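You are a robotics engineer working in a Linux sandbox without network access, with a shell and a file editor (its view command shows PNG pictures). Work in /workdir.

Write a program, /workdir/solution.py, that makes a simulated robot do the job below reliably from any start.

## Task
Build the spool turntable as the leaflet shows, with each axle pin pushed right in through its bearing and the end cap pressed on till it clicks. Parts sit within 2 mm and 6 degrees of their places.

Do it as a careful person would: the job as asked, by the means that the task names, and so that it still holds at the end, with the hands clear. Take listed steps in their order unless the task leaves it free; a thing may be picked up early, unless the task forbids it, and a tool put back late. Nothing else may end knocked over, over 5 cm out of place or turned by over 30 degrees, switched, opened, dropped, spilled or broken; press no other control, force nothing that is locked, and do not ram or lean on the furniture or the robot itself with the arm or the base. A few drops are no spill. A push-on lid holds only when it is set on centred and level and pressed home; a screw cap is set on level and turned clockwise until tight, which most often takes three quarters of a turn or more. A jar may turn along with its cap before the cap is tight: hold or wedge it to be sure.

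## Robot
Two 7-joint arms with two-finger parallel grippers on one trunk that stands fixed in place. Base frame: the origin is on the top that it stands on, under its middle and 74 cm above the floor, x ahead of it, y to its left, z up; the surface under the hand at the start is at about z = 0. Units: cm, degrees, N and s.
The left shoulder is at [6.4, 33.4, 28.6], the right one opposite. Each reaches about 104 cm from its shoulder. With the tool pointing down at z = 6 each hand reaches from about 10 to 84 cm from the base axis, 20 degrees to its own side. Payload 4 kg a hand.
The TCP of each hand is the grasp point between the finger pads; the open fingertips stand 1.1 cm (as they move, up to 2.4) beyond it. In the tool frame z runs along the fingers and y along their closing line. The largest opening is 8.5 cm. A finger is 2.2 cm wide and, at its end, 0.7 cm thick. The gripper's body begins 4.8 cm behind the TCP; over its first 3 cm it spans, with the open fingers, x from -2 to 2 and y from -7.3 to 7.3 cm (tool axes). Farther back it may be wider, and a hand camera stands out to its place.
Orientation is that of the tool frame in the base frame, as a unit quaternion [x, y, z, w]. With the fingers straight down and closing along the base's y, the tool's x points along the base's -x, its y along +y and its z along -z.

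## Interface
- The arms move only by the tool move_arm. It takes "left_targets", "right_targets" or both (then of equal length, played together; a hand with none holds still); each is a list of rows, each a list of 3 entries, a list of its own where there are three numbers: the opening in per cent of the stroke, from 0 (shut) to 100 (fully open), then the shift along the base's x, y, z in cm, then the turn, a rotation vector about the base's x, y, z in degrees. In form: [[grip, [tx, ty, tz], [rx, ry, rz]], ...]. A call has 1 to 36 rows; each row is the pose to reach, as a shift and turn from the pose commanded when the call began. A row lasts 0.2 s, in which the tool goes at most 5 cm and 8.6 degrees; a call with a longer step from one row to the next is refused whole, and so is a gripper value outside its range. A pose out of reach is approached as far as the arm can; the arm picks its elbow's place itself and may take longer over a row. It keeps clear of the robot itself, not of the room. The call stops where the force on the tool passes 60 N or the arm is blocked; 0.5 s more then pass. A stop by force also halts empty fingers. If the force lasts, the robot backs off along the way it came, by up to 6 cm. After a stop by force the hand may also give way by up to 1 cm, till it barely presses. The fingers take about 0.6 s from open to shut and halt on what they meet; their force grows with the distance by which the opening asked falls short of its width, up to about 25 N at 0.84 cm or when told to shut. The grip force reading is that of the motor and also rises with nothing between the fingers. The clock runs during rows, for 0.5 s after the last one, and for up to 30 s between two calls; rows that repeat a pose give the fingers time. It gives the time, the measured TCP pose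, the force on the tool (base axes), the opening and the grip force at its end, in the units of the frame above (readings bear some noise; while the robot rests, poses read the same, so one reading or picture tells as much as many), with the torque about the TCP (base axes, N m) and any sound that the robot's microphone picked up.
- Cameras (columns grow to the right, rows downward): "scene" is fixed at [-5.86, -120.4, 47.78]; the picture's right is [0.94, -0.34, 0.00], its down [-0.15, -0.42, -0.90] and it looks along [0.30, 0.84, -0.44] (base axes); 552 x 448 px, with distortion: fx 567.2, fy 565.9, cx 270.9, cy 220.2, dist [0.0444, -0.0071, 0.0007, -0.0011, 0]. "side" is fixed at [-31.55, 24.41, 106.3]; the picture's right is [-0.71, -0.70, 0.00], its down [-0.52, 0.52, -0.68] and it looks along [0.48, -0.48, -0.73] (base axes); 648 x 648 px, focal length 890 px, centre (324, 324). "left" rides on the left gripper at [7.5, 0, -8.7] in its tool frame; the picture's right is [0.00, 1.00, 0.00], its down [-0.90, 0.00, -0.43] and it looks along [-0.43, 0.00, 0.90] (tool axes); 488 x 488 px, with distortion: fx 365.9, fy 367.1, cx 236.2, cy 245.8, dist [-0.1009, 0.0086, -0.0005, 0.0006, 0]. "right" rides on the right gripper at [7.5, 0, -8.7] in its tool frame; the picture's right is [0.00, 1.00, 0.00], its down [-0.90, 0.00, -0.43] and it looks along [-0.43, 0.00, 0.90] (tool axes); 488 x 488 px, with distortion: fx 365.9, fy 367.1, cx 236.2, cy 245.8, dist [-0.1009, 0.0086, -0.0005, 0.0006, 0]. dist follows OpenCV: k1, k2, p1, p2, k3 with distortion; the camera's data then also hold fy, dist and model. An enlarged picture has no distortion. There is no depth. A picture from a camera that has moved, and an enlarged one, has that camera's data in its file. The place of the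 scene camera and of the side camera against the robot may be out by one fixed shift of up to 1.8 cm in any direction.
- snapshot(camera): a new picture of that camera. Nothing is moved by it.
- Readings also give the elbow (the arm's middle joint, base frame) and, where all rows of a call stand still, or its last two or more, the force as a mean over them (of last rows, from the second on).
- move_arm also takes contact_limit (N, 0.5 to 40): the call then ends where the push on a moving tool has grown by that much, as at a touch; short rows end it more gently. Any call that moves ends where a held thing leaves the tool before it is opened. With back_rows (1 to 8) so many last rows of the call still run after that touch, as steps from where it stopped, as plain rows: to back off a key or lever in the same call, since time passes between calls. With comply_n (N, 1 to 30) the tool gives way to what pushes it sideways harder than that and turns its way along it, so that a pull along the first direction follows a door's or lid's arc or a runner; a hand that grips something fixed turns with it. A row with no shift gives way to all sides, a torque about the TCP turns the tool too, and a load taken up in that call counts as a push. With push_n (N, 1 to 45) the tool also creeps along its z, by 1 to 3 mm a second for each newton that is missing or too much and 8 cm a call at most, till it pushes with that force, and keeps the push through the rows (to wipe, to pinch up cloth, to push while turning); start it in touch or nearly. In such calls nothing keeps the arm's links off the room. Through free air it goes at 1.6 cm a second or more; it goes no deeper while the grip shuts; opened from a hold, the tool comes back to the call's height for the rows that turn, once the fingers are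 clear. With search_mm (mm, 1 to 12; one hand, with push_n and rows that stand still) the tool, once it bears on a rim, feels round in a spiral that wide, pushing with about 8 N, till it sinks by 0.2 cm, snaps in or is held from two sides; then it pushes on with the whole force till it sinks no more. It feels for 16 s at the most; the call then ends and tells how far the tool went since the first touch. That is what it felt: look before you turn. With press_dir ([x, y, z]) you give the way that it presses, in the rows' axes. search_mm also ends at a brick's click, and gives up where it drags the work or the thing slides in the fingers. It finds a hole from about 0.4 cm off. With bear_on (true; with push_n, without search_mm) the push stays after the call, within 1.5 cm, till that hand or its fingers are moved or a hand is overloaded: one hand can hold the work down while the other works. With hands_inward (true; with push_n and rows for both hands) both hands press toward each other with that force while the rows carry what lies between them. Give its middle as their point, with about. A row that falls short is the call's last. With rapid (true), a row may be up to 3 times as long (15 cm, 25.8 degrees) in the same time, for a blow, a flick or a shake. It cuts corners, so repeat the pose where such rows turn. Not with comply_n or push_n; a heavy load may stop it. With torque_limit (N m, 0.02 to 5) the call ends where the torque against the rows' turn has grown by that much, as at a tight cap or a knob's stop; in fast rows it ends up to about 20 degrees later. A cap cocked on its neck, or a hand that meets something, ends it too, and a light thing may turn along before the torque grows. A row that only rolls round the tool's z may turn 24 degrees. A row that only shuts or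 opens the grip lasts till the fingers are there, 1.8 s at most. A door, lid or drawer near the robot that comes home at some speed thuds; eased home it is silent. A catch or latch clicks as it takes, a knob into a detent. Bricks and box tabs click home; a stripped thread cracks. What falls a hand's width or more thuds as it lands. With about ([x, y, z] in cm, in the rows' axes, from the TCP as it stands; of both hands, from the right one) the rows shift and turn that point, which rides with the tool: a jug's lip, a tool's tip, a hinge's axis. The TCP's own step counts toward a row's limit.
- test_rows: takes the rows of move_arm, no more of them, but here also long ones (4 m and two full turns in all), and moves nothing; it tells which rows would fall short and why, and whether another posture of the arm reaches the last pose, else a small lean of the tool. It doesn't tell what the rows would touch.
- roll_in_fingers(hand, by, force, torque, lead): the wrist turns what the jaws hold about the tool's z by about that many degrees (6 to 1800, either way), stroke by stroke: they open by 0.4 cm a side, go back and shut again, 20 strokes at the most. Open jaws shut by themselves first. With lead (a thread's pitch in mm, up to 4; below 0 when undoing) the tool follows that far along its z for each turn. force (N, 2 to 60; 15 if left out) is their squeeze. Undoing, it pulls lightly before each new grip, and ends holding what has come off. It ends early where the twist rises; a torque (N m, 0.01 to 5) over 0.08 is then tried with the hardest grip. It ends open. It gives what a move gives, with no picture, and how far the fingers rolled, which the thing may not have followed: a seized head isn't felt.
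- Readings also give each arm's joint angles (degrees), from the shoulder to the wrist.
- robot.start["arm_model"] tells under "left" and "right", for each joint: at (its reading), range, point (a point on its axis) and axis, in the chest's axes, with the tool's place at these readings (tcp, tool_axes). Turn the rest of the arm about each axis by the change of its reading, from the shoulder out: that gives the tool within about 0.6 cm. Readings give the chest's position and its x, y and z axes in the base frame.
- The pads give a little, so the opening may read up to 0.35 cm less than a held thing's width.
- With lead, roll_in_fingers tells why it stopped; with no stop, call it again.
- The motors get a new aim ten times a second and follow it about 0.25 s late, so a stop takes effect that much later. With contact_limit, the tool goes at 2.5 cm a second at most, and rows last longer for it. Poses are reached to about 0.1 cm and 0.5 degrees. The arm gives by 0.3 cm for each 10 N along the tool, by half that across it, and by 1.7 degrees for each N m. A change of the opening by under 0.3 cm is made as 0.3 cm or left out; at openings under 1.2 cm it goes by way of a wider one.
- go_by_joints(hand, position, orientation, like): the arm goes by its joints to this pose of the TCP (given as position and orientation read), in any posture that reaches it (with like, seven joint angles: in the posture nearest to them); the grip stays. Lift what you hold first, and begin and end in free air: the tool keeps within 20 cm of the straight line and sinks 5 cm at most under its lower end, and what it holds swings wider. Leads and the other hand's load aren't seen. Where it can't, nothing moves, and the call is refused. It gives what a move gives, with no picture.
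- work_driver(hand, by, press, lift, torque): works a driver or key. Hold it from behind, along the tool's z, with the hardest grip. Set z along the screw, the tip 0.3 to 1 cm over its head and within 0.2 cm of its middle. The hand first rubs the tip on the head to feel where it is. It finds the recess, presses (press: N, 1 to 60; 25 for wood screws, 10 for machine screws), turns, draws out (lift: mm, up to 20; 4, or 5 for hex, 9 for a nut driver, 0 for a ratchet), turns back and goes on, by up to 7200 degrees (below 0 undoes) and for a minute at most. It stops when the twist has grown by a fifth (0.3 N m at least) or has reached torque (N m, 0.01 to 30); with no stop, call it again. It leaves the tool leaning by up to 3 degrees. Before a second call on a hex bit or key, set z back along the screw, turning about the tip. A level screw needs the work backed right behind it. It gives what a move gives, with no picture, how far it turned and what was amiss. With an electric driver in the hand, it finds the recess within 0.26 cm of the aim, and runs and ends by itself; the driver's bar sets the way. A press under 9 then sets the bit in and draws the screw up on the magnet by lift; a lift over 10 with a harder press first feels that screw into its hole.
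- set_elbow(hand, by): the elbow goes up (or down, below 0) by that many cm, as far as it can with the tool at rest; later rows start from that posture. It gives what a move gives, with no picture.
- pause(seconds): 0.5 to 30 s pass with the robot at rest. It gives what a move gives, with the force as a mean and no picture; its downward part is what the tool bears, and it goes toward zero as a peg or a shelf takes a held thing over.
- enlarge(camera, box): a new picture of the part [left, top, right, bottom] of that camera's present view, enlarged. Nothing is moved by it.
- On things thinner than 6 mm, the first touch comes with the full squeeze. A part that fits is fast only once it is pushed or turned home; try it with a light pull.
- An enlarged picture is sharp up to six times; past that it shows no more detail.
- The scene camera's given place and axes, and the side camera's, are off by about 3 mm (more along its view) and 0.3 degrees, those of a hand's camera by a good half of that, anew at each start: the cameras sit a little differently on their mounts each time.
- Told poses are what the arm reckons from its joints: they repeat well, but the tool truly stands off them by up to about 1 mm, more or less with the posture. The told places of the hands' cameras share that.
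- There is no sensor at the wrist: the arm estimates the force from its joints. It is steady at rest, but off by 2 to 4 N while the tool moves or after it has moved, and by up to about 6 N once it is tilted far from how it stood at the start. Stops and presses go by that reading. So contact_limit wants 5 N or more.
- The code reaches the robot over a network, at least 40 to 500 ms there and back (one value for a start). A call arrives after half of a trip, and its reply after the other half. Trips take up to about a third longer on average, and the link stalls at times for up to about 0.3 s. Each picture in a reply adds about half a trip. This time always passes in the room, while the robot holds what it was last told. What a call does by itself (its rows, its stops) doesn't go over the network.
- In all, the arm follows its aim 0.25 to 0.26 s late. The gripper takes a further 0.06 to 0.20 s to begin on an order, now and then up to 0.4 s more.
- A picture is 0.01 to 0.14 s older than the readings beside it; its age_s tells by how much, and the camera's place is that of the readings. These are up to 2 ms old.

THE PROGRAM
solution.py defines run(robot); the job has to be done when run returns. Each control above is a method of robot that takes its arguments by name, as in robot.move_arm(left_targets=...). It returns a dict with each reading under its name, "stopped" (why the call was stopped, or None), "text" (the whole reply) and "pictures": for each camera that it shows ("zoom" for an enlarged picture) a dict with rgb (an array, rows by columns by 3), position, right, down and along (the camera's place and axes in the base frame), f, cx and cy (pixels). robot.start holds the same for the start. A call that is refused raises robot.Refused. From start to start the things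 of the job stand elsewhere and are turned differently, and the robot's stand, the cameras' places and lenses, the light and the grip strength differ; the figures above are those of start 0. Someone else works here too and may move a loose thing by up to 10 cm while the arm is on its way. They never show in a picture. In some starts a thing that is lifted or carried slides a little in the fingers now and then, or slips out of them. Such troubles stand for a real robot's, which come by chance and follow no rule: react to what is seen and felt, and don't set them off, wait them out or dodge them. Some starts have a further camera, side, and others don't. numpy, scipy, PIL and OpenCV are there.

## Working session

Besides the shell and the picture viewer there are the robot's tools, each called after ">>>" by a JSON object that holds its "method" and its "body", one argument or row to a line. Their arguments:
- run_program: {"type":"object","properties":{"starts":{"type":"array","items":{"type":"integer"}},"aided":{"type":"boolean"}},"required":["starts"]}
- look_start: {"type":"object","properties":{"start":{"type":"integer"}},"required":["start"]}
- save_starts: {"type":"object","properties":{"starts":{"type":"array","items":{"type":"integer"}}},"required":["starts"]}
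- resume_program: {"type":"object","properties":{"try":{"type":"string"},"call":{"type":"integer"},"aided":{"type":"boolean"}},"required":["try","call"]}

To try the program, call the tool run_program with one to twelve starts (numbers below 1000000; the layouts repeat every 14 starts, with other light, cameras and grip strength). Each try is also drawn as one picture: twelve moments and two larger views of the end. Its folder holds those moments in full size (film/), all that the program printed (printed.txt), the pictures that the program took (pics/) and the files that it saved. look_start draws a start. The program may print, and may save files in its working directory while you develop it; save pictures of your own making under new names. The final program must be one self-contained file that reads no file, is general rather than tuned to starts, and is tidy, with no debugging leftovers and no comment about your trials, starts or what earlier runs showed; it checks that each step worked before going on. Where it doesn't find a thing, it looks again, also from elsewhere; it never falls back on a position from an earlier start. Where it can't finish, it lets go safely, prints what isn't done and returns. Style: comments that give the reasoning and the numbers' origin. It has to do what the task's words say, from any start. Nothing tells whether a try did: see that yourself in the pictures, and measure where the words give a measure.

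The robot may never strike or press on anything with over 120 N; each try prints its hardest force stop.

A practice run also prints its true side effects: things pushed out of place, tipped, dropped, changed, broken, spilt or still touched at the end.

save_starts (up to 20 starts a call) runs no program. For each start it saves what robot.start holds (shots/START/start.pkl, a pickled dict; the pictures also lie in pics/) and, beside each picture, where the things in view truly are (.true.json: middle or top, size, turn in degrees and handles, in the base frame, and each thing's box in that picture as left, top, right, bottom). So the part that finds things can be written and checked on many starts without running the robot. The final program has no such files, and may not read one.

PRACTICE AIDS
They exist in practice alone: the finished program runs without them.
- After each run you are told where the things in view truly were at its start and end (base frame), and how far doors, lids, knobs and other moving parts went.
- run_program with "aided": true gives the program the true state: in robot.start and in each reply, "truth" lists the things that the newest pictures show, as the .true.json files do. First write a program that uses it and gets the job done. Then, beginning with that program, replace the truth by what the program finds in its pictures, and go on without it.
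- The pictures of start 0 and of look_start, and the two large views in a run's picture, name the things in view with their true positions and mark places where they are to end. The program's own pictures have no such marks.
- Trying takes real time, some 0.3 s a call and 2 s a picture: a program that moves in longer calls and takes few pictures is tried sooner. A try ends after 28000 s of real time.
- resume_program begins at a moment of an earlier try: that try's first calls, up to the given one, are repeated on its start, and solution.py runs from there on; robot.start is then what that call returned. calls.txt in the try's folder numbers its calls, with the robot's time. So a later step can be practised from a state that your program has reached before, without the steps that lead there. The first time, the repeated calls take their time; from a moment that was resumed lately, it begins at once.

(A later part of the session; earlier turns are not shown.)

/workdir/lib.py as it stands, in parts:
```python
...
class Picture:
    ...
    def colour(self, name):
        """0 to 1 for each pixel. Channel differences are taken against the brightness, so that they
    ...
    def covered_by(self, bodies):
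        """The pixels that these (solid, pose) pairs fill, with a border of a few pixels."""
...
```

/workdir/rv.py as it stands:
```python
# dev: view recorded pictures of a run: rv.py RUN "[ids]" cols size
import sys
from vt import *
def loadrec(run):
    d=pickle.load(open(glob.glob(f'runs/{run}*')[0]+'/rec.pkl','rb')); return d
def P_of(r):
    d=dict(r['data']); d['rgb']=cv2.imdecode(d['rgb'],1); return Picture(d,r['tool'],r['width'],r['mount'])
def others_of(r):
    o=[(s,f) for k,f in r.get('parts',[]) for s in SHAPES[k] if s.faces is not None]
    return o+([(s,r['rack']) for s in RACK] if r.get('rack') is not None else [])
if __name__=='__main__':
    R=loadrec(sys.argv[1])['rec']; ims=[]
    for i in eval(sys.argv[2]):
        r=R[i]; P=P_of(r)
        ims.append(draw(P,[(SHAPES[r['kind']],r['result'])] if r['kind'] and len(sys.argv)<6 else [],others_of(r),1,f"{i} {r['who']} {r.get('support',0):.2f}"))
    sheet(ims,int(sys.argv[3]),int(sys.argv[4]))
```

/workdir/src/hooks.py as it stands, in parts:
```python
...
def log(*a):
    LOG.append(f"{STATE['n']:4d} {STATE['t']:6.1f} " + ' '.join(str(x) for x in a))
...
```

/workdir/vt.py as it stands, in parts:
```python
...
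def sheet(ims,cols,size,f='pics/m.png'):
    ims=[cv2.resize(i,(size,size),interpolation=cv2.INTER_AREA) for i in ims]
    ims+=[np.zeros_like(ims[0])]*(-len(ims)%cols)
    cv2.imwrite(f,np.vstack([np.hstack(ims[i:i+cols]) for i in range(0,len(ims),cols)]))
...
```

```bash
cd /workdir && ls -la --time-style=full-iso runs/023_start1 runs/023_start8 | cut -c30-; head -5 runs/023_start1/calls.txt | cut -c1-200; ls -la --time-style=full-iso runs/017*/calls.txt runs/011*/calls.txt | cut -c30-
```

```text
 4096 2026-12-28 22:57:37.438691028 +0000 .
 4096 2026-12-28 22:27:29.886624963 +0000 ..
10772 1970-01-01 00:00:00.000000000 +0000 calls.txt
 4096 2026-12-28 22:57:37.382691026 +0000 film
47565 1970-01-01 00:00:00.000000000 +0000 film.png
49877 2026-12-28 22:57:04.420994459 +0000 log.txt
12288 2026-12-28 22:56:48.290449801 +0000 pics
  386 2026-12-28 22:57:04.416864260 +0000 printed.txt
19797 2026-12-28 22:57:04.434689822 +0000 rec.pkl
93480 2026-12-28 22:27:29.892806249 +0000 solution.py



4096 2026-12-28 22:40:22.142653189 +0000 .
4096 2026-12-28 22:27:29.886624963 +0000 ..
4771 1970-01-01 00:00:00.000000000 +0000 calls.txt
4096 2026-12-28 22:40:22.122653188 +0000 film
6129 1970-01-01 00:00:00.000000000 +0000 film.png
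4856 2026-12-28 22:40:03.284087294 +0000 log.txt
4096 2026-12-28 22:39:42.113823696 +0000 pics
 395 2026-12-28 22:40:03.280680894 +0000 printed.txt
3235 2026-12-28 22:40:03.286652499 +0000 rec.pkl
3480 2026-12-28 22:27:29.022318461 +0000 solution.py
1 1.0 s move_arm
2 3.2 s move_arm
3 4.4 s move_arm
4 5.6 s move_arm
5 5.7 s test_rows
1970-01-01 00:00:00.000000000 +0000 runs/011_start0/calls.txt
1970-01-01 00:00:00.000000000 +0000 runs/011_start11/calls.txt
1970-01-01 00:00:00.000000000 +0000 runs/011_start12/calls.txt
1970-01-01 00:00:00.000000000 +0000 runs/011_start3/calls.txt
1970-01-01 00:00:00.000000000 +0000 runs/011_start5/calls.txt
1970-01-01 00:00:00.000000000 +0000 runs/011_start6/calls.txt
1970-01-01 00:00:00.000000000 +0000 runs/011_start9/calls.txt
1970-01-01 00:00:00.000000000 +0000 runs/017_start0/calls.txt
1970-01-01 00:00:00.000000000 +0000 runs/017_start1/calls.txt
1970-01-01 00:00:00.000000000 +0000 runs/017_start10/calls.txt
1970-01-01 00:00:00.000000000 +0000 runs/017_start11/calls.txt
1970-01-01 00:00:00.000000000 +0000 runs/017_start13/calls.txt
1970-01-01 00:00:00.000000000 +0000 runs/017_start2/calls.txt
1970-01-01 00:00:00.000000000 +0000 runs/017_start3/calls.txt
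1970-01-01 00:00:00.000000000 +0000 runs/017_start4/calls.txt
1970-01-01 00:00:00.000000000 +0000 runs/017_start6/calls.txt
1970-01-01 00:00:00.000000000 +0000 runs/017_start7/calls.txt
1970-01-01 00:00:00.000000000 +0000 runs/017_start8/calls.txt
1970-01-01 00:00:00.000000000 +0000 runs/017_start9/calls.txt
```

View /workdir/runs/023_start1/film.png

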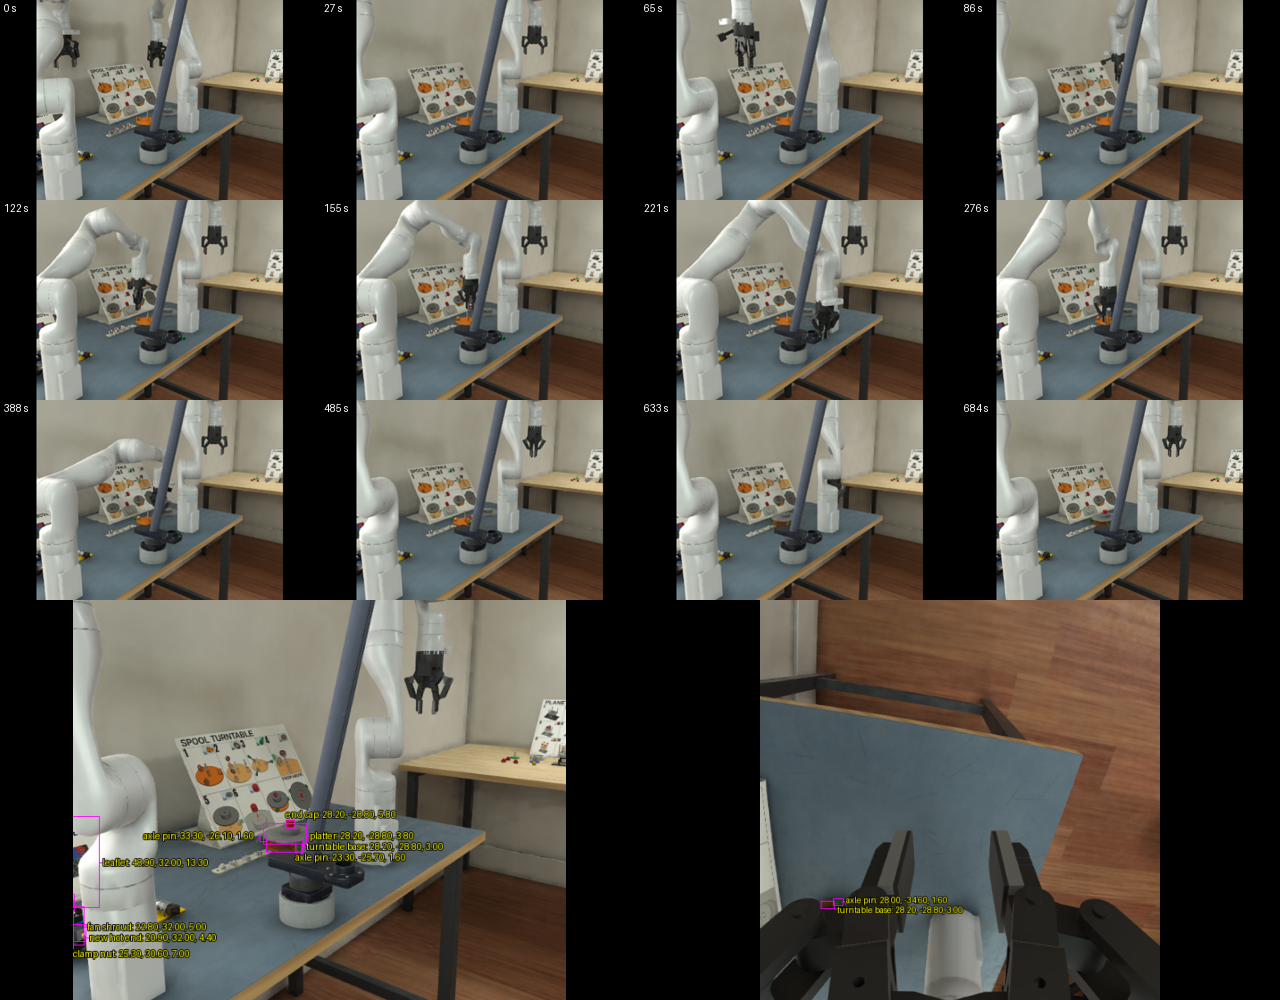

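```bash
cd /workdir && ./lg 023_start1 | grep -v " mv " | cut -c1-170 | head -230
```

```text
0 0 SURVEY 
10 16 wide#0 l
14 21 wide#1 l
19 31 wide#2 l
21 32 wide#3 r
25 37 wide#4 r
29 43 wide#5 r
33 47 wide#6 r
38 55 wide#7 r
42 59 wide#8 r
46 63 wide#9 r
46 63 IDENTIFY base [28. -31.]
50 69 see#10 identify r base s=.88 L=79 d=[-.02 .21 -.06] a=7.6 z=-.06 err [-.02 0. -.06] T [28.0, -30.8, 3.0] y118 t0
50 69 IDENTIFY pin [6.33 -13.87]
54 74 see#11 identify r pin s=.81 L=10 d=[.03 -.13 .07] a=3.0 z=.77 err [.02 .01 .07] T [6.9, -13.7, .7] y-153 t90
54 74 IDENTIFY pin [17.23 -18.03]
55 74 see#12 identify r pin s=.87 L=11 d=[-.14 .14 -.01] a=4.8 z=.69 err [.04 -.02 -.02] T [17.6, -18.2, .7] y146 t90
55 74 IDENTIFY pin [1.06 -21.67]
59 79 see#13 identify r pin s=.90 L=11 d=[-.1 .21 .02] a=2.1 z=.72 err [.03 .02 .03] T [1.5, -21.8, .7] y151 t90
59 79 IDENTIFY platter [29. -49.75]
63 87 see#14 identify r platter s=.88 L=61 d=[-.13 .11 -.06] a=.5 z=-.06 err [-.03 -.03 -.06] T [28.9, -49.6, 1.1] y-12 t0
63 87 IDENTIFY cap [16.29 -56.69]
67 91 see#15 identify r cap s=1.00 L=8 d=[.1 .03 -.06] a=.7 z=.69 err [-.11 -.06 -.11] T [16.5, -56.6, .8] y154 t0
67 91 -> mounts [(3, [-.15, .02, .05], .15), (7, [.07, .1, -.12], .19)]
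67 91 PICK bearing left -> bearing 1 in its fork cost .0 at [29.12 -18. 1.5] [90. 0 0.]
74 107 see#16 locate l bearing s=.84 L=9 d=[-.22 .28 -0.] a=2.2 z=1.50 err [0. .08 -0.] T [28.9, -17.8, 1.5] y0 t90
78 112 see#17 locate l bearing s=.97 L=10 d=[.02 -.05 -.02] a=1.7 z=1.47 err [.03 .03 -.03] T [28.9, -17.8, 1.5] y0 t90
82 115 see#18 measure_load l bearing s=.88 L=13 d=[-.03 -.01 .02] a=.1 z=3.50 err [-.07 .01 0.] T [29.0, -17.8, 3.5] y-2 t90
82 115 PLACE bearing 1 in its fork
86 121 see#19 measure_load l bearing s=.93 L=13 d=[0. .02 .02] a=.0 z=8.60 err [-.1 .05 0.] T [32.5, -28.5, 8.6] y-85 t89
87 121 see#20 locate l base s=.93 L=72 d=[0 .08 -.03] a=.1 z=-.09 err [-.01 .08 -.09] T [28.0, -30.8, 3.0] y118 t0
91 125 see#21 measure_load l bearing s=.87 L=13 d=[.02 -.01 .05] a=1.6 z=3.76 err [-.05 -.02 -.04] T [32.5, -28.4, 3.8] y-85 t89
92 125 see#22 locate l base s=.89 L=69 d=[.03 -.03 -0.] a=.0 z=-.10 err [.01 .05 -.1] T [28.0, -30.8, 3.0] y118 t0
97 132 INSPECT bearing
99 133 see#23 locate l base s=.94 L=70 d=[0 .07 -.01] a=.0 z=-.11 err [.01 .01 -.11] T [28.0, -30.7, 3.0] y118 t0
100 133 see#24 sits_in l bearing s=.90 L=8 d=[-.04 -.01 .11] a=1.5 z=1.59 err [-.1 .02 -.01] T [32.5, -28.4, 1.6] y-63 t90
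100 133 -> misfit bearing 1 in its fork [.11 .04 1.53]
100 133 PICK bearing left -> bearing 2 in its fork cost .0 at [29.12 -14. 1.5] [90. 0 0.]
104 139 see#25 locate l bearing s=.83 L=9 d=[-.25 .27 -.02] a=2.3 z=1.48 err [-.03 .07 -.02] T [28.9, -13.8, 1.5] y0 t90
108 143 see#26 locate l bearing s=.92 L=10 d=[.05 -.03 -0.] a=1.9 z=1.47 err [.02 .04 -.03] T [28.9, -13.8, 1.5] y0 t90
112 147 see#27 measure_load l bearing s=.82 L=13 d=[0 -.02 0.] a=1.7 z=3.51 err [-.02 .05 .01] T [28.9, -13.8, 3.5] y0 t90
112 147 PLACE bearing 2 in its fork
116 154 see#28 measure_load l bearing s=.90 L=13 d=[-.03 .01 .17] a=1.5 z=8.77 err [-.09 .05 .07] T [23.9, -28.1, 8.7] y-161 t88
117 154 see#29 locate l base s=.89 L=46 d=[.04 -.04 .04] a=.2 z=-.07 err [.04 -.02 -.07] T [28.0, -30.7, 3.0] y118 t0
121 159 see#30 measure_load l bearing s=.90 L=13 d=[0. -.02 .05] a=.1 z=3.72 err [-.07 .1 .02] T [23.9, -28.1, 3.7] y-132 t90
122 159 see#31 locate l base s=.87 L=38 d=[0 .01 .01] a=.1 z=-.06 err [.03 -.01 -.06] T [28.0, -30.7, 3.0] y118 t0
127 166 INSPECT bearing
129 167 see#32 locate l base s=.90 L=45 d=[.09 -.05 -.01] a=.1 z=-.08 err [.02 .04 -.08] T [28.1, -30.8, 3.0] y118 t0
130 167 see#33 sits_in l bearing s=.80 L=9 d=[.03 -.01 .06] a=2.0 z=1.58 err [.02 0. -.02] T [23.9, -28.1, 1.6] y-122 t90
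130 167 -> misfit bearing 2 in its fork [.06 .03 2.34]
130 167 PICK bearing left -> bearing 3 in its fork cost .1 at [29.12 -10. 1.5] [90. -7. 0.]
134 174 see#34 locate l bearing s=.82 L=9 d=[-.24 .27 -.03] a=2.2 z=1.47 err [-.02 .07 -.03] T [28.9, -9.8, 1.5] y0 t90
138 178 see#35 locate l bearing s=.88 L=10 d=[.02 -.03 .02] a=1.9 z=1.49 err [0. .05 -.01] T [28.9, -9.8, 1.5] y0 t90
143 183 see#36 measure_load l bearing s=.80 L=12 d=[-.02 -.03 -.03] a=1.6 z=3.51 err [-.02 0 .01] T [28.9, -9.8, 3.5] y1 t90
143 183 PLACE bearing 3 in its fork
147 188 see#37 measure_load l bearing s=.83 L=12 d=[0. 0 -.01] a=.1 z=8.41 err [.01 -.02 .01] T [27.9, -35.7, 8.4] y-36 t88
148 188 see#38 locate l base s=.94 L=45 d=[-.11 .06 -.03] a=.3 z=-.11 err [-.07 .09 -.11] T [28.1, -30.8, 3.0] y118 t0
152 192 see#39 measure_load l bearing s=.85 L=12 d=[-.02 .02 .1] a=.1 z=3.82 err [0. .09 .02] T [27.8, -35.8, 3.8] y-34 t88
153 192 see#40 locate l base s=.87 L=31 d=[.01 .04 .01] a=.1 z=-.10 err [-.05 .13 -.1] T [28.1, -30.8, 3.0] y118 t0
157 199 INSPECT bearing
159 200 see#41 locate l base s=.96 L=44 d=[-.02 .02 -.02] a=.1 z=-.11 err [-.07 .05 -.11] T [28.1, -30.7, 3.0] y118 t0
160 200 see#42 sits_in l bearing s=.80 L=8 d=[0 .01 -.02] a=2.3 z=1.46 err [-.08 .06 -.14] T [27.9, -35.7, 1.6] y-2 t90
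160 200 -> misfit bearing 3 in its fork [-.02 .01 2.14]
160 200 PICK pin left -> axle pin 2 cost .1 at [1.35 -21.69 .72] [-28. 1. 0.]
165 210 see#43 locate l pin s=.85 L=10 d=[-.02 .05 .04] a=.5 z=.76 err [.01 .07 .06] T [1.5, -21.8, .7] y151 t90
169 214 see#44 locate l pin s=.81 L=9 d=[0 .02 -.02] a=.1 z=.74 err [0. .09 .05] T [1.5, -21.8, .7] y151 t90
176 223 see#45 measure_load l pin s=.87 L=7 d=[0. .08 -.03] a=1.6 z=3.35 err [-.04 .09 .05] T [1.5, -21.7, 3.3] y38 t90
176 223 PLACE axle pin 2
180 228 see#46 measure_load l pin s=.86 L=7 d=[-.01 -.03 .03] a=.3 z=8.23 err [-.06 .01 .03] T [21.2, -26.4, 8.2] y-62 t91
181 228 see#47 locate l base s=.87 L=26 d=[.15 -.09 .04] a=.4 z=-.07 err [.05 -.04 -.07] T [28.1, -30.7, 3.0] y118 t0
185 232 see#48 measure_load l pin s=.88 L=7 d=[.01 -.02 .05] a=.2 z=1.57 err [-.14 .11 .07] T [21.4, -26.5, 1.5] y-32 t91
186 232 see#49 locate l base s=.75 L=12 d=[-.07 .02 .01] a=.1 z=-.06 err [-.01 -.01 -.06] T [28.1, -30.7, 3.0] y118 t0
188 237 !! place the pin stuck .4 cm short of its place
188 237 RECOVER 
191 241 PLACE axle pin 2
195 244 see#50 measure_load l pin s=.86 L=7 d=[.02 .01 -.02] a=.6 z=8.20 err [-.11 .05 .01] T [21.4, -26.5, 8.2] y-47 t92
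196 244 see#51 locate l base s=.88 L=26 d=[.29 -.11 -.02] a=.2 z=-.09 err [.07 .07 -.09] T [28.3, -30.9, 3.0] y118 t0
200 248 see#52 measure_load l pin s=.88 L=7 d=[-.05 -.01 -.04] a=.1 z=1.57 err [-.1 .09 .07] T [21.5, -26.6, 1.5] y-26 t91
201 248 see#53 locate l base s=.75 L=13 d=[-.05 -.02 .02] a=.1 z=-.07 err [.02 .05 -.07] T [28.3, -30.9, 3.0] y118 t0
205 255 INSPECT pin
207 256 see#54 locate l base s=.88 L=31 d=[.3 -.34 .01] a=.6 z=-.06 err [.02 .01 -.06] T [28.6, -31.2, 3.0] y117 t0
208 256 see#55 sits_in l pin s=.93 L=6 d=[-.09 .06 .05] a=1.0 z=1.59 err [-.02 -.01 -.02] T [23.7, -28.0, 1.6] y-43 t92
208 256 -> misfit axle pin 2 [.11 .05 .94]
208 256 PUSH_PIN_HOME 
212 262 see#56 locate l base s=.90 L=66 d=[-.02 .11 -.08] a=.4 z=-.14 err [.01 .11 -.14] T [28.6, -31.2, 3.0] y117 t0
216 270 INSPECT pin
218 271 see#57 locate l base s=.90 L=66 d=[-.06 .03 0.] a=.1 z=-.13 err [-.05 .04 -.13] T [28.6, -31.1, 3.0] y117 t0
219 271 see#58 sits_in l pin s=.79 L=6 d=[-.07 .02 .01] a=3.7 z=1.51 err [-.07 .07 -.09] T [23.7, -28.0, 1.6] y-46 t92
219 271 -> misfit axle pin 2 [.07 .02 2.7]
219 271 PICK pin left -> axle pin 1 cost .8 at [17.48 -18.11 .69] [145. 1. 0.]
223 277 see#59 locate l pin s=.76 L=11 d=[-.05 .1 .01] a=.7 z=.70 err [0 .07 -0.] T [17.6, -18.2, .7] y146 t90
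227 281 see#60 locate l pin s=.81 L=11 d=[.02 -.04 -.01] a=.1 z=.69 err [.02 .04 -.01] T [17.6, -18.2, .7] y146 t90
233 289 see#61 measure_load l pin s=.80 L=9 d=[.04 -.04 .01] a=3.1 z=3.42 err [.05 .04 .13] T [17.6, -18.2, 3.3] y54 t90
233 289 PLACE axle pin 1
237 295 see#62 measure_load l pin s=.81 L=9 d=[0. -.03 .02] a=.1 z=8.28 err [-.06 .07 .08] T [35.8, -27.4, 8.2] y-57 t88
238 295 see#63 locate l base s=.94 L=30 d=[.06 -.03 .04] a=.1 z=-.09 err [0. .02 -.09] T [28.6, -31.1, 3.0] y117 t0
242 300 see#64 measure_load l pin s=.76 L=8 d=[.01 .03 .09] a=.4 z=1.56 err [-.03 .1 .06] T [35.8, -27.5, 1.5] y-57 t88
243 300 see#65 locate l base s=.93 L=23 d=[0. -.01 .02] a=.1 z=-.07 err [.01 .02 -.07] T [28.6, -31.1, 3.0] y117 t0
247 307 INSPECT pin
249 308 see#66 locate l base s=.87 L=49 d=[-.29 -.11 -.05] a=.3 z=-.12 err [.02 .1 -.12] T [28.3, -31.3, 3.0] y117 t0
250 308 see#67 sits_in l pin s=.98 L=5 d=[.05 .06 -0.] a=1.5 z=1.47 err [0 .08 -.12] T [33.5, -28.6, 1.6] y-67 t92
250 308 -> misfit axle pin 1 [.07 .03 1.45]
250 308 PUSH_PIN_HOME 
254 314 see#68 locate l base s=.80 L=68 d=[-.09 -.02 .07] a=.2 z=-.05 err [-.06 .09 -.05] T [28.3, -31.3, 3.0] y117 t0
258 322 INSPECT pin
260 323 see#69 locate l base s=.83 L=67 d=[-.03 0. 0.] a=.1 z=-.05 err [-.09 .1 -.05] T [28.3, -31.3, 3.0] y117 t0
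261 323 see#70 sits_in l pin s=.80 L=7 d=[.07 .01 0.] a=1.6 z=1.52 err [-.1 .03 -.07] T [33.5, -28.6, 1.6] y-68 t92
261 323 -> misfit axle pin 1 [.07 .02 1.92]
261 323 PICK pin left -> axle pin 3 cost 1.6 at [6.75 -13.78 .77] [27. -15. 0.]
265 329 see#71 locate l pin s=.88 L=10 d=[-.07 .09 -.04] a=.0 z=.74 err [-.05 .1 .04] T [6.9, -13.7, .7] y-153 t90
269 333 see#72 locate l pin s=.90 L=10 d=[.02 -.03 -.03] a=.1 z=.71 err [-.03 .07 .01] T [6.9, -13.7, .7] y-153 t90
276 342 see#73 measure_load l pin s=.86 L=7 d=[.03 -.04 .06] a=1.1 z=3.41 err [-.03 -.01 .1] T [6.9, -13.6, 3.3] y-126 t90
276 342 PLACE axle pin 3
280 348 see#74 measure_load l pin s=.88 L=7 d=[-.05 .01 -.01] a=.3 z=8.01 err [-.03 -.02 .01] T [27.8, -39.3, 8.0] y88 t91
281 348 see#75 locate l base s=.83 L=2 d=[.07 -.33 0.] a=.8 z=-.05 err [-.03 -.24 -.05] T [28.3, -31.3, 3.0] y117 t0
285 352 see#76 measure_load l pin s=.77 L=7 d=[-.02 .03 .04] a=2.5 z=1.66 err [0. -.01 -.05] T [27.7, -39.6, 1.7] y-16 t88
286 352 see#77 locate l base s=.37 L=10 d=[.04 -.08 -0.] a=.2 z=-.05 err [.02 -.32 -.05] T [28.3, -31.3, 3.0] y117 t0
286 352 !! place the base is not where it was
286 352 RECOVER 
289 357 SEARCH base
293 362 wide#78 l
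298 372 wide#79 l
298 372 IDENTIFY base [28.5 -31.25]
299 372 see#80 identify l base s=.91 L=47 d=[-.31 -.16 -.03] a=6.9 z=-.03 err [-.1 -.1 -.03] T [28.3, -31.3, 3.0] y117 t0
299 372 PLACE axle pin 3
303 382 see#81 measure_load l pin s=.86 L=8 d=[-.02 .08 .14] a=3.5 z=8.26 err [-.07 .06 -.05] T [27.8, -39.5, 8.3] y-8 t87
304 382 see#82 locate l base s=.67 L=2 d=[.17 -.11 0.] a=3.2 z=-.03 err [.07 -.21 -.03] T [28.3, -31.3, 3.0] y117 t0
308 387 see#83 measure_load l pin s=.87 L=8 d=[-.02 -.09 .11] a=.6 z=1.56 err [-.08 .04 -.05] T [28.5, -39.7, 1.6] y1 t90
309 387 see#84 locate l base s=.42 L=9 d=[.05 .16 0.] a=.3 z=-.03 err [.12 -.04 -.03] T [28.3, -31.3, 3.0] y117 t0
314 395 INSPECT pin
316 396 see#85 locate l base s=.11 L=21 d=[.4 .18 0.] a=1.6 z=-.02 err [.62 -2.06 -.02] T [28.2, -29.1, 3.0] y118 t0
316 396 !! inspect the base is not where it was
316 396 RECOVER 
319 400 SEARCH base
323 405 wide#86 l
328 415 wide#87 l
328 415 IDENTIFY base [28.25 -29.25]
329 415 see#88 identify l base s=.75 L=68 d=[-.1 -.01 -.08] a=8.3 z=-.08 err [-.04 -.15 -.08] T [28.2, -29.1, 3.0] y118 t0
329 415 INSPECT pin
333 420 see#89 locate l base s=.88 L=61 d=[0 .1 -.03] a=.1 z=-.11 err [-.04 -.05 -.11] T [28.2, -29.1, 3.0] y118 t0
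334 420 see#90 sits_in l pin s=.24 L=5 d=[.13 -.08 -.07] a=3.9 z=1.44 err [-.2 2.01 .74] T [28.3, -37.0, .7] y2 t90
338 426 see#91 locate l base s=.93 L=46 d=[-.03 .08 0.] a=.2 z=-.11 err [-.07 .03 -.11] T [28.2, -29.1, 3.0] y118 t0
339 426 see#92 sits_in l pin s=.32 L=7 d=[-.07 .11 .01] a=3.8 z=1.52 err [-.46 1.78 .82] T [28.3, -37.0, .7] y2 t90
344 435 see#93 locate l base s=.92 L=65 d=[.11 -.02 .01] a=.3 z=-.10 err [.03 0 -.1] T [28.2, -29.1, 3.0] y118 t0
345 435 see#94 sits_in l pin s=.25 L=7 d=[-.23 -.39 -.13] a=1.5 z=1.37 err [-.47 1.25 .67] T [28.3, -37.0, .7] y2 t90
345 435 !! inspect the pin is not in its place
345 435 RECOVER 
348 439 SEARCH pin
352 443 wide#95 l
352 443 IDENTIFY pin [28.53 -37.01]
353 443 see#96 identify l pin s=.81 L=7 d=[-.21 -.59 .03] a=1.8 z=.73 err [.01 .06 .03] T [28.3, -37.0, .7] y2 t90
353 443 PICK pin right -> axle pin 3 cost 2.1 at [28.32 -37.14 .73] [92. 15. 0.]
361 464 see#97 locate r pin s=.91 L=9 d=[-.08 -.18 .02] a=.1 z=.75 err [-.07 -.12 .05] T [28.3, -37.0, .7] y2 t90
365 468 see#98 locate r pin s=.83 L=8 d=[0. -.01 -.01] a=.3 z=.74 err [-.07 -.13 .04] T [28.3, -37.0, .7] y2 t90
367 471 !! pick the right arm stopped: stopped in row 1 (right hand): the held thing left the tool; the commanded pose is now the measured one
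367 471 RECOVER 
371 476 SEARCH pin
375 479 wide#99 r
375 479 IDENTIFY pin [30.05 -37.5]
376 479 see#100 identify r pin s=.91 L=9 d=[.03 -.11 .02] a=6.4 z=.72 err [-.1 -.16 .01] T [30.2, -36.8, .7] y-6 t90
376 479 PICK pin left -> axle pin 3 cost 1.7 at [30.08 -37.16 .72] [-96. 8. 0.]
383 496 see#101 locate l pin s=.81 L=11 d=[.04 .18 -.02] a=.4 z=.70 err [-.06 .02 -0.] T [30.2, -36.8, .7] y-6 t90
387 500 see#102 locate l pin s=.79 L=11 d=[-.02 .04 -.01] a=.1 z=.68 err [-.08 .06 -.02] T [30.2, -36.8, .7] y-6 t90
393 508 see#103 measure_load l pin s=.77 L=9 d=[.02 .04 .01] a=1.6 z=3.21 err [-.04 .07 .02] T [30.2, -36.8, 3.2] y-6 t90
393 508 PLACE axle pin 3
397 511 see#104 measure_load l pin s=.77 L=9 d=[.02 -.01 -.04] a=.4 z=7.97 err [-.06 0 -.03] T [28.1, -37.2, 8.0] y-2 t89
398 511 see#105 locate l base s=.95 L=25 d=[-.05 -.03 -.02] a=.1 z=-.11 err [-.01 -.03 -.11] T [28.2, -29.1, 3.0] y118 t0
402 516 see#106 measure_load l pin s=.74 L=8 d=[.02 .01 .06] a=.1 z=1.57 err [-.03 .11 .07] T [28.0, -37.3, 1.5] y-2 t89
403 516 see#107 locate l base s=.98 L=23 d=[.02 .04 .01] a=.1 z=-.10 err [.01 .02 -.1] T [28.2, -29.1, 3.0] y118 t0
408 524 INSPECT pin
410 525 see#108 locate l base s=.94 L=47 d=[0. .2 .01] a=.1 z=-.10 err [-.09 -.08 -.1] T [28.3, -28.8, 3.0] y118 t0
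411 525 see#109 sits_in l pin s=.97 L=4 d=[.01 -.06 .01] a=2.3 z=1.52 err [-.05 0 -.08] T [28.1, -34.7, 1.6] y-1 t92
411 525 -> misfit axle pin 3 [.06 .02 .07]
411 525 PUSH_PIN_HOME 
415 531 see#110 locate l base s=.85 L=67 d=[-.05 .07 -.02] a=.2 z=-.12 err [-.13 -.01 -.12] T [28.3, -28.8, 3.0] y118 t0
419 539 INSPECT pin
421 540 see#111 locate l base s=.89 L=64 d=[-.02 -.08 .01] a=.1 z=-.12 err [-.15 0. -.12] T [28.3, -28.9, 3.0] y118 t0
422 540 see#112 sits_in l pin s=.79 L=7 d=[0. -.08 .01] a=2.5 z=1.51 err [-.11 -.04 -.09] T [28.1, -34.7, 1.6] y-1 t92
422 540 -> misfit axle pin 3 [.08 .01 2.32]
422 540 PICK bearing left -> the bearing on the post cost .0 at [29.12 -6.6 1.6] [0 0. 0.]
427 549 see#113 locate l bearing s=.99 L=16 d=[-.17 .26 -.02] a=4.4 z=1.58 err [-.05 .06 -.02] T [29.0, -6.4, 1.6] y-90 t0
431 553 see#114 locate l bearing s=.92 L=16 d=[.02 -.03 -.01] a=.4 z=1.57 err [-.03 .03 -.03] T [29.0, -6.4, 1.6] y-90 t0
435 556 see#115 measure_load l bearing s=.91 L=14 d=[-.05 .02 .01] a=.1 z=3.57 err [-.04 .09 .07] T [29.0, -6.4, 3.5] y-90 t0
435 556 PLACE the bearing on the post
440 565 see#116 measure_load l bearing s=.90 L=14 d=[-.02 -.01 .04] a=.1 z=8.48 err [-.07 -.01 -.02] T [28.2, -28.9, 8.5] y92 t0
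441 565 see#117 locate l base s=.90 L=53 d=[0 -.02 .06] a=.1 z=-.06 err [-.15 -.02 -.06] T [28.3, -28.9, 3.0] y118 t0
445 569 see#118 measure_load l bearing s=.90 L=14 d=[0. .01 -.03] a=.1 z=6.66 err [-.05 -.01 -.04] T [28.3, -28.9, 6.7] y92 t1
446 569 see#119 locate l base s=.89 L=51 d=[.02 -.01 -.01] a=.1 z=-.07 err [-.13 -.03 -.07] T [28.3, -28.9, 3.0] y118 t0
451 577 INSPECT bearing
453 578 see#120 locate l base s=.92 L=55 d=[-.1 .06 -.01] a=.1 z=-.08 err [-.13 .04 -.08] T [28.2, -28.9, 3.0] y118 t0
454 578 see#121 sits_in l bearing s=.98 L=14 d=[.02 -.02 .04] a=.9 z=3.16 err [-.1 .02 -.04] T [28.2, -28.9, 3.2] y92 t0
454 578 -> misfit the bearing on the post [.04 .03 .63]
462 597 see#122 locate r base s=.92 L=66 d=[.08 .01 .02] a=.2 z=-.06 err [-.06 .04 -.06] T [28.2, -28.9, 3.0] y118 t0
462 597 PICK platter right -> the platter cost .2 at [28.87 -49.64 -.06] [135. 7. 0.]
466 602 see#123 locate r platter s=.87 L=58 d=[-.01 .01 .04] a=.6 z=-.02 err [-.03 -.02 -.02] T [28.9, -49.6, 1.1] y-12 t0
470 605 see#124 locate r platter s=.77 L=55 d=[.02 .02 .01] a=.2 z=-.01 err [-.02 0. -.01] T [28.9, -49.6, 1.1] y-12 t0
474 610 see#125 measure_load r platter s=.77 L=53 d=[-.09 -.04 -.01] a=.2 z=1.98 err [-.03 .02 -.02] T [28.8, -49.7, 3.1] y-12 t0
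474 610 PLACE the platter
478 615 see#126 measure_load r platter s=.75 L=52 d=[.01 0. -.4] a=.4 z=7.48 err [0. -.06 -.02] T [28.2, -28.8, 8.6] y47 t0
482 618 see#127 measure_load r platter s=.77 L=53 d=[-.02 -.02 -.02] a=.2 z=6.40 err [-.08 -.01 -0.] T [28.2, -28.8, 7.5] y47 t1
487 626 INSPECT platter
489 628 see#128 locate r platter s=.96 L=57 d=[.01 0. -.04] a=.1 z=2.69 err [-.03 0. -.01] T [28.1, -28.8, 3.8] y47 t0
490 628 see#129 sits_in r platter s=.96 L=57 d=[-.08 .05 .04] a=.5 z=2.68 err [-.02 0. -.02] T [28.1, -28.8, 3.8] y47 t0
490 628 -> misfit the platter [.04 .09 .32]
490 628 PICK cap right -> the end cap cost .2 at [16.39 -56.66 .69] [120. 8. 0.]
494 634 see#130 locate r cap s=1.00 L=8 d=[.02 .08 0.] a=1.7 z=.69 err [-.09 .02 -.11] T [16.5, -56.6, .8] y154 t0
498 638 see#131 locate r cap s=.89 L=8 d=[-.03 .03 .01] a=.1 z=.70 err [-.12 .05 -.1] T [16.5, -56.6, .8] y154 t0
502 641 see#132 measure_load r cap s=.81 L=6 d=[-.02 .04 -.04] a=1.8 z=2.63 err [-.09 .05 -.07] T [16.5, -56.6, 2.7] y154 t0
502 641 PLACE the end cap
506 647 see#133 measure_load r cap s=.86 L=6 d=[-.03 0 .01] a=.3 z=8.66 err [-.1 -.04 -.04] T [28.2, -28.8, 8.7] y-138 t2
507 647 see#134 locate r platter s=.97 L=48 d=[.01 0 .02] a=.1 z=2.70 err [-.01 0 -0.] T [28.1, -28.8, 3.8] y47 t0
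511 651 see#135 measure_load r cap s=.86 L=6 d=[.04 0 0.] a=.0 z=7.09 err [-.03 .01 -.01] T [28.2, -28.9, 7.1] y-138 t2
512 651 see#136 locate r platter s=.92 L=48 d=[0. -.01 .02] a=.3 z=2.71 err [-.01 -.02 .01] T [28.1, -28.8, 3.8] y47 t0
515 656 INSPECT cap
517 657 see#137 locate r platter s=.97 L=54 d=[.04 .05 .01] a=.3 z=2.69 err [-.07 .03 -.01] T [28.2, -28.8, 3.8] y47 t0
518 657 see#138 sits_in r cap s=1.00 L=8 d=[-.04 .02 .01] a=1.6 z=5.85 err [-.03 0. -.05] T [28.2, -28.8, 5.9] y-138 t0
518 657 -> misfit the end cap [.01 .05 1.17]
518 657 PRESS_CAP 
522 660 see#139 locate r platter s=.97 L=60 d=[.02 -.03 0.] a=.6 z=2.69 err [-.04 0 -.01] T [28.2, -28.8, 3.8] y47 t0
536 676 INSPECT cap
538 677 see#140 locate r platter s=.99 L=60 d=[0 0 -0.] a=.3 z=2.68 err [-.05 0 -.02] T [28.2, -28.8, 3.8] y47 t0
539 677 see#141 sits_in r cap s=1.00 L=8 d=[-.03 0. -.08] a=.5 z=5.76 err [0. -.06 -.04] T [28.2, -28.8, 5.8] y-138 t0
539 677 -> misfit the end cap [-.08 .03 1.62]
```

```bash
cd /workdir && ./lg 023_start1 182 205 | grep " mv " | cut -c1-260; echo; ./lg 023_start1 361 368 | cut -c1-200; echo; ./lg 023_start8 100 260 | grep -v " mv .* $" | cut -c1-200; ./lg 023_start8 104 114 | cut -c1-200
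```

```text
182 230 mv l 2 [20.02 -25.62 6.29] [-33 2 0] F [.6 .1 1.2] w 1.6 q [63 56 -29 70 29 60 117] 
183 231 mv l 6 feel [19.95 -25.56 3.3] [-32 2 0] F [.4 .9 -1.1] w 1.6 q [64 58 -28 71 30 57 116] 
187 235 mv l 9 feel [21.9 -26.66 3.37] [-32 2 0] F [.7 0. .7] w 1.6 q [62 60 -29 67 30 59 118] stopped in row 9 (left hand): the force on the tool changed by as much as was asked; the commanded pose now lies on the row's line, as far along as the tool got stop
188 237 mv l 5 [19.97 -25.55 3.2] [-33 1 0] F [.8 .9 .1] w 1.6 q [63 59 -29 71 30 57 116] 
190 240 mv l 5 [19.92 -25.57 6.24] [-33 1 0] F [-.2 .7 -1.] w 1.6 q [63 56 -30 70 29 60 117] 
193 243 mv l 6 [20. -25.63 9.99] [-33 2 0] F [0. .8 -.8] w 1.6 q [63 53 -31 69 28 64 118] 
197 246 mv l 2 [20.25 -25.69 6.28] [-32 1 0] F [.6 -.9 -.3] w 1.6 q [63 57 -30 69 30 61 117] 
198 247 mv l 6 feel [20.15 -25.72 3.39] [-32 1 0] F [.2 .4 0.] w 1.6 q [63 59 -29 70 30 58 116] 
202 250 mv l 1 [20.21 -25.76 3.3] [-32 1 0] F [.6 .8 .7] w 1.6 q [63 59 -29 70 30 58 116] 
203 252 mv l 9 feel [22.39 -27.14 3.39] [-33 1 0] F [-.4 .5 3.3] w 1.6 q [62 61 -30 65 30 61 120] 
204 253 mv l 2 [22.41 -27.11 3.32] [-33 1 0] F [-.1 -.8 -1.1] w 2.24 q [62 61 -29 65 30 60 120] 
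205 255 mv l 7 [22.32 -27.05 8.3] [-33 1 0] F [1.1 .5 -1.] w 2.24 q [62 57 -31 63 29 66 121] 

361 464 see#97 locate r pin s=.91 L=9 d=[-.08 -.18 .02] a=.1 z=.75 err [-.07 -.12 .05] T [28.3, -37.0, .7] y2 t90
362 465 mv r 1 [28.28 -40.04 5.71] [92 15 0] F [-.1 .1 .5] w 2.75 q [-30 27 6 138 -33 28 -22] 
363 467 mv r 6 feel [28.38 -39.26 2.83] [92 15 0] F [.3 .1 1.2] w 2.75 q [-33 33 0 140 -39 20 -17] 
365 468 see#98 locate r pin s=.83 L=8 d=[0. -.01 -.01] a=.3 z=.74 err [-.07 -.13 .04] T [28.3, -37.0, .7] y2 t90
366 469 mv r 2 [28.32 -39.27 2.98] [92 15 0] F [.1 -.4 4.7] w 1.48 q [-33 32 0 140 -39 20 -17] 
367 471 mv r 1 [28.33 -39.27 3.57] [92 15 0] F [.9 .4 .9] w .0 q [-32 31 1 140 -38 21 -19] stopped in row 1 (right hand): the held thing left the tool; the commanded pose is now the measured one stopp
367 471 !! pick the right arm stopped: stopped in row 1 (right hand): the held thing left the tool; the commanded pose is now the measured one
367 471 RECOVER 

100 139 INSPECT bearing
102 140 see#23 locate l base s=.80 L=45 d=[-.04 -.04 -.02] a=.1 z=.05 err [-.11 -.01 .05] T [24.9, -21.4, 3.0] y7 t0
103 140 see#24 sits_in l bearing s=.87 L=8 d=[-.03 -.04 .04] a=2.2 z=1.68 err [-.14 -.06 .08] T [28.9, -18.4, 1.6] y-8 t90
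103 140 -> misfit bearing 1 in its fork [.04 .05 2.31]
103 140 PICK bearing left -> bearing 2 in its fork cost .0 at [29. -3.75 1.5] [90. 0 0.]
107 148 see#25 locate l bearing s=.82 L=9 d=[-.14 -.03 .04] a=2.4 z=1.54 err [-.04 .02 .04] T [28.9, -3.8, 1.5] y0 t90
111 153 see#26 locate l bearing s=.85 L=11 d=[-.01 -.06 .04] a=2.1 z=1.58 err [-.05 -.03 .08] T [28.9, -3.8, 1.5] y0 t90
115 157 see#27 measure_load l bearing s=.81 L=13 d=[.02 .02 .02] a=1.7 z=3.58 err [-.15 -.04 .08] T [29.0, -3.8, 3.5] y-6 t90
115 157 PLACE bearing 2 in its fork
117 162 mv l 23 [21.41 -17.99 10.03] [-12 1 1] F [0. .9 .4] w .0 q [65 43 -15 84 14 54 107] stopped in row 20 (left hand): the held thing left the tool; the commanded pose is now the measured one stop
117 162 !! place the left arm stopped: stopped in row 20 (left hand): the held thing left the tool; the commanded pose is now the measured one
117 162 RECOVER 
121 167 SEARCH bearing
123 168 wide#28 l
127 173 wide#29 l
132 182 wide#30 l
136 187 wide#31 l
140 192 wide#32 l
145 202 wide#33 l
150 210 wide#34 l
154 216 wide#35 l
159 226 wide#36 l
160 226 wide#37 r
164 231 wide#38 r
168 237 wide#39 r
172 242 wide#40 r
177 250 wide#41 r
181 254 wide#42 r
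185 258 wide#43 r
185 258 IDENTIFY bearing [20.5 54.75]
192 272 see#44 identify l bearing s=.09 L=13 d=[-.33 -.53 .01] a=9.8 z=1.11 err [-8.83 50.62 -.49] T [29.0, 3.6, 1.6] y-90 t0
196 276 see#45 identify l bearing s=.24 L=12 d=[-.33 .12 0.] a=2.7 z=1.10 err [-8.83 51.27 -.5] T [29.0, 3.6, 1.6] y-90 t0
201 285 wide#46 l
205 291 wide#47 l
210 301 wide#48 l
216 307 wide#49 r
220 312 wide#50 r
224 318 wide#51 r
228 323 wide#52 r
233 331 wide#53 r
237 335 wide#54 r
241 339 wide#55 r
105 147 mv l 23 [28.99 -3.73 8.02] [90 0 0] F [.1 -.6 -.7] w 3.43 q [65 34 10 107 -8 39 40] 
107 148 see#25 locate l bearing s=.82 L=9 d=[-.14 -.03 .04] a=2.4 z=1.54 err [-.04 .02 .04] T [28.9, -3.8, 1.5] y0 t90
108 149 mv l 2 [28.72 -3.99 6.04] [90 2 -1] F [-.3 .3 -.1] w 3.43 q [67 37 10 107 -7 38 37] 
109 151 mv l 7 feel [28.85 -3.76 2.99] [90 3 -1] F [.4 .3 0.] w 3.43 q [67 41 11 107 -9 35 39] 
111 153 see#26 locate l bearing s=.85 L=11 d=[-.01 -.06 .04] a=2.1 z=1.58 err [-.05 -.03 .08] T [28.9, -3.8, 1.5] y0 t90
112 154 mv l 2 [28.9 -3.78 3.03] [90 3 -1] F [2.4 .7 .1] w 2.17 q [67 41 11 107 -9 35 39] 
113 156 mv l 3 [28.88 -3.81 5.01] [90 3 -1] F [.2 .3 -1.9] w 2.17 q [67 39 11 106 -8 38 38] 
```

```bash
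cd /workdir && ./py rv.py 023_start8 "[28,29,30,31,32,33]" 3 520; cat vt.py | head -50
```

```text
# dev: helpers for offline vision tests
import pickle,glob,importlib
from lib import *
import lib
np.set_printoptions(precision=3,suppress=True,linewidth=170)
def load(run):
    return pickle.load(open(glob.glob(f'runs/{run}*' if '_' in str(run) else f'runs/{int(run):03d}_*')[0]+'/saved.pkl','rb'))
def tool_of(r,h): return pose(r[h+'_position'],Rotation.from_quat(r[h+'_orientation']).as_matrix())
def pic(s,err=np.zeros(3)):
    tag,h,p,r,t=s
    return Picture(p,tool_of(r,h),r[h+'_width'],CAMERA_PLACE+err)
NAMES={'base':'turntable base','bearing':'ball bearing','pin':'axle pin','platter':'platter','cap':'end cap'}
def true_pose(t,kind):
    c=np.array(t['centre'],float)
    if kind=='base': return pose([c[0],c[1],0],turn(Z,t['yaw']+30))
    if kind=='platter': return pose(c-1.1*Z)
    if kind=='cap': return pose(c)
    if kind=='bearing': return pose(c) if t['tilt']<45 or t['tilt']>135 else pose(c,turn(Z,t['yaw']+90)@turn(Y,90))
    if kind=='pin':
        R=turn(Z,t['yaw']+180)@turn(Y,90)@turn(Z,90); return pose(c-0.25*R[:,2],R)
def trues(s,kind,T=None):
    return [true_pose(t,kind) for t in (T or s[4] or s[3].get('truth')) if t['name']==NAMES[kind]]
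def draw(P,items,others=(),k=2,text=''):
    im=cv2.resize((255*(P.rgb/255)**0.8)[:,:,::-1].astype('u1'),None,fx=k,fy=k,interpolation=cv2.INTER_CUBIC)
    for shape,fr in items:
        for solid,pts,n in visible_outlines(P,shape,fr,P.hand+list(others)):
            for u,v in P.project(pts): cv2.circle(im,(int(round((u+.5)*k-.5)),int(round((v+.5)*k-.5))),1 if k>1 else 0,(255,255,0),-1)
    im=im[::-1,::-1].copy(); cv2.putText(im,text,(4,16),0,.5,(0,255,255),1); return im
def sheet(ims,cols,size,f='pics/m.png'):
    ims=[cv2.resize(i,(size,size),interpolation=cv2.INTER_AREA) for i in ims]
    ims+=[np.zeros_like(ims[0])]*(-len(ims)%cols)
    cv2.imwrite(f,np.vstack([np.hstack(ims[i:i+cols]) for i in range(0,len(ims),cols)]))
def resid(P,shape,fr,others=()):
    out=[]
    for solid,pts,n in visible_outlines(P,shape,fr,P.hand+list(others)):
        c=P.colour(solid.colour) if solid.colour else None
        m,cl=nearest_edges(P,P.project(pts),n,8,1-c if solid.hole else c)
        g=cl>0.3
        if g.sum()>3: out.append(f"{shape.index(solid)}:{np.median(m[g])/P.scale(pts.mean(0))*10:+.2f}({g.sum()}/{len(g)})")
    return ' '.join(out)
def undist(s,err=np.zeros(3)):
    tag,h,p,r,t=s
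    K=np.array([[p['f'],0,p['cx']],[0,p['fy'],p['cy']],[0,0,1]]); K2=K.copy(); K2[1,1]=p['f']
    q=dict(p); q['rgb']=cv2.undistort(p['rgb'],K,np.array(p['dist']),None,K2)
    return Picture(q,tool_of(r,h),r[h+'_width'],CAMERA_PLACE+err)
```

View /workdir/pics/m.png

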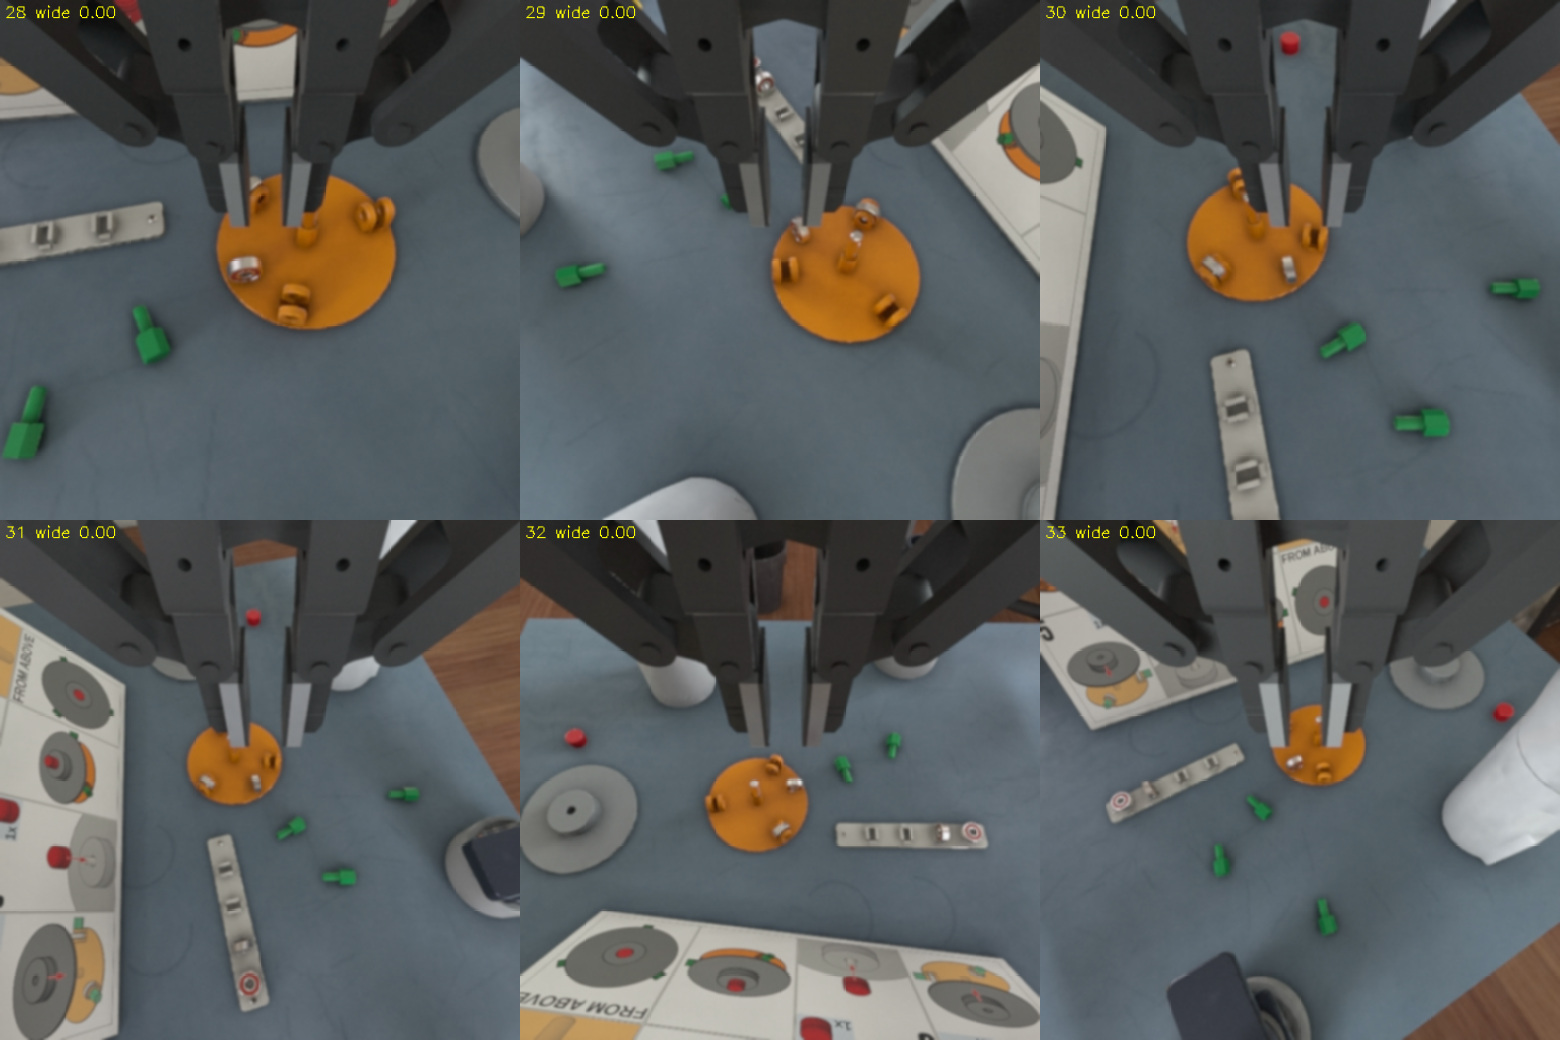

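```bash
cd /workdir
cat > t/t20.py <<'EOF'
from rv import *
def busy(P):
    size=2*int(1.6*P.focal/P.eye[2])+1
    u=np.clip(P.rgb,0,255).astype(np.uint8)
    ground=cv2.medianBlur(u,size).astype(np.float32)
    d=abs(np.log((P.rgb+10)/(ground+10))).max(2)
    return d
R=loadrec('023_start8')['rec']; ims=[]
for i in (28,29,30,31,32,33):
    P=P_of(R[i]); d=busy(P)
    m=(d>0.2)&(P.colour('orange')<0.5)&(P.colour('green')<0.5)
    m=cv2.morphologyEx(m.astype('u1'),cv2.MORPH_CLOSE,np.ones((5,5),'u1'))
    m=cv2.morphologyEx(m,cv2.MORPH_OPEN,np.ones((3,3),'u1'))
    im=P.rgb[:,:,::-1].astype('u1').copy(); im[m>0]=(255,0,255); im[P.covered_by(P.hand)]//=3
    ims.append(im[::-1,::-1])
sheet(ims,3,488)
EOF
./py t/t20.py
```

```text
(no output)
```

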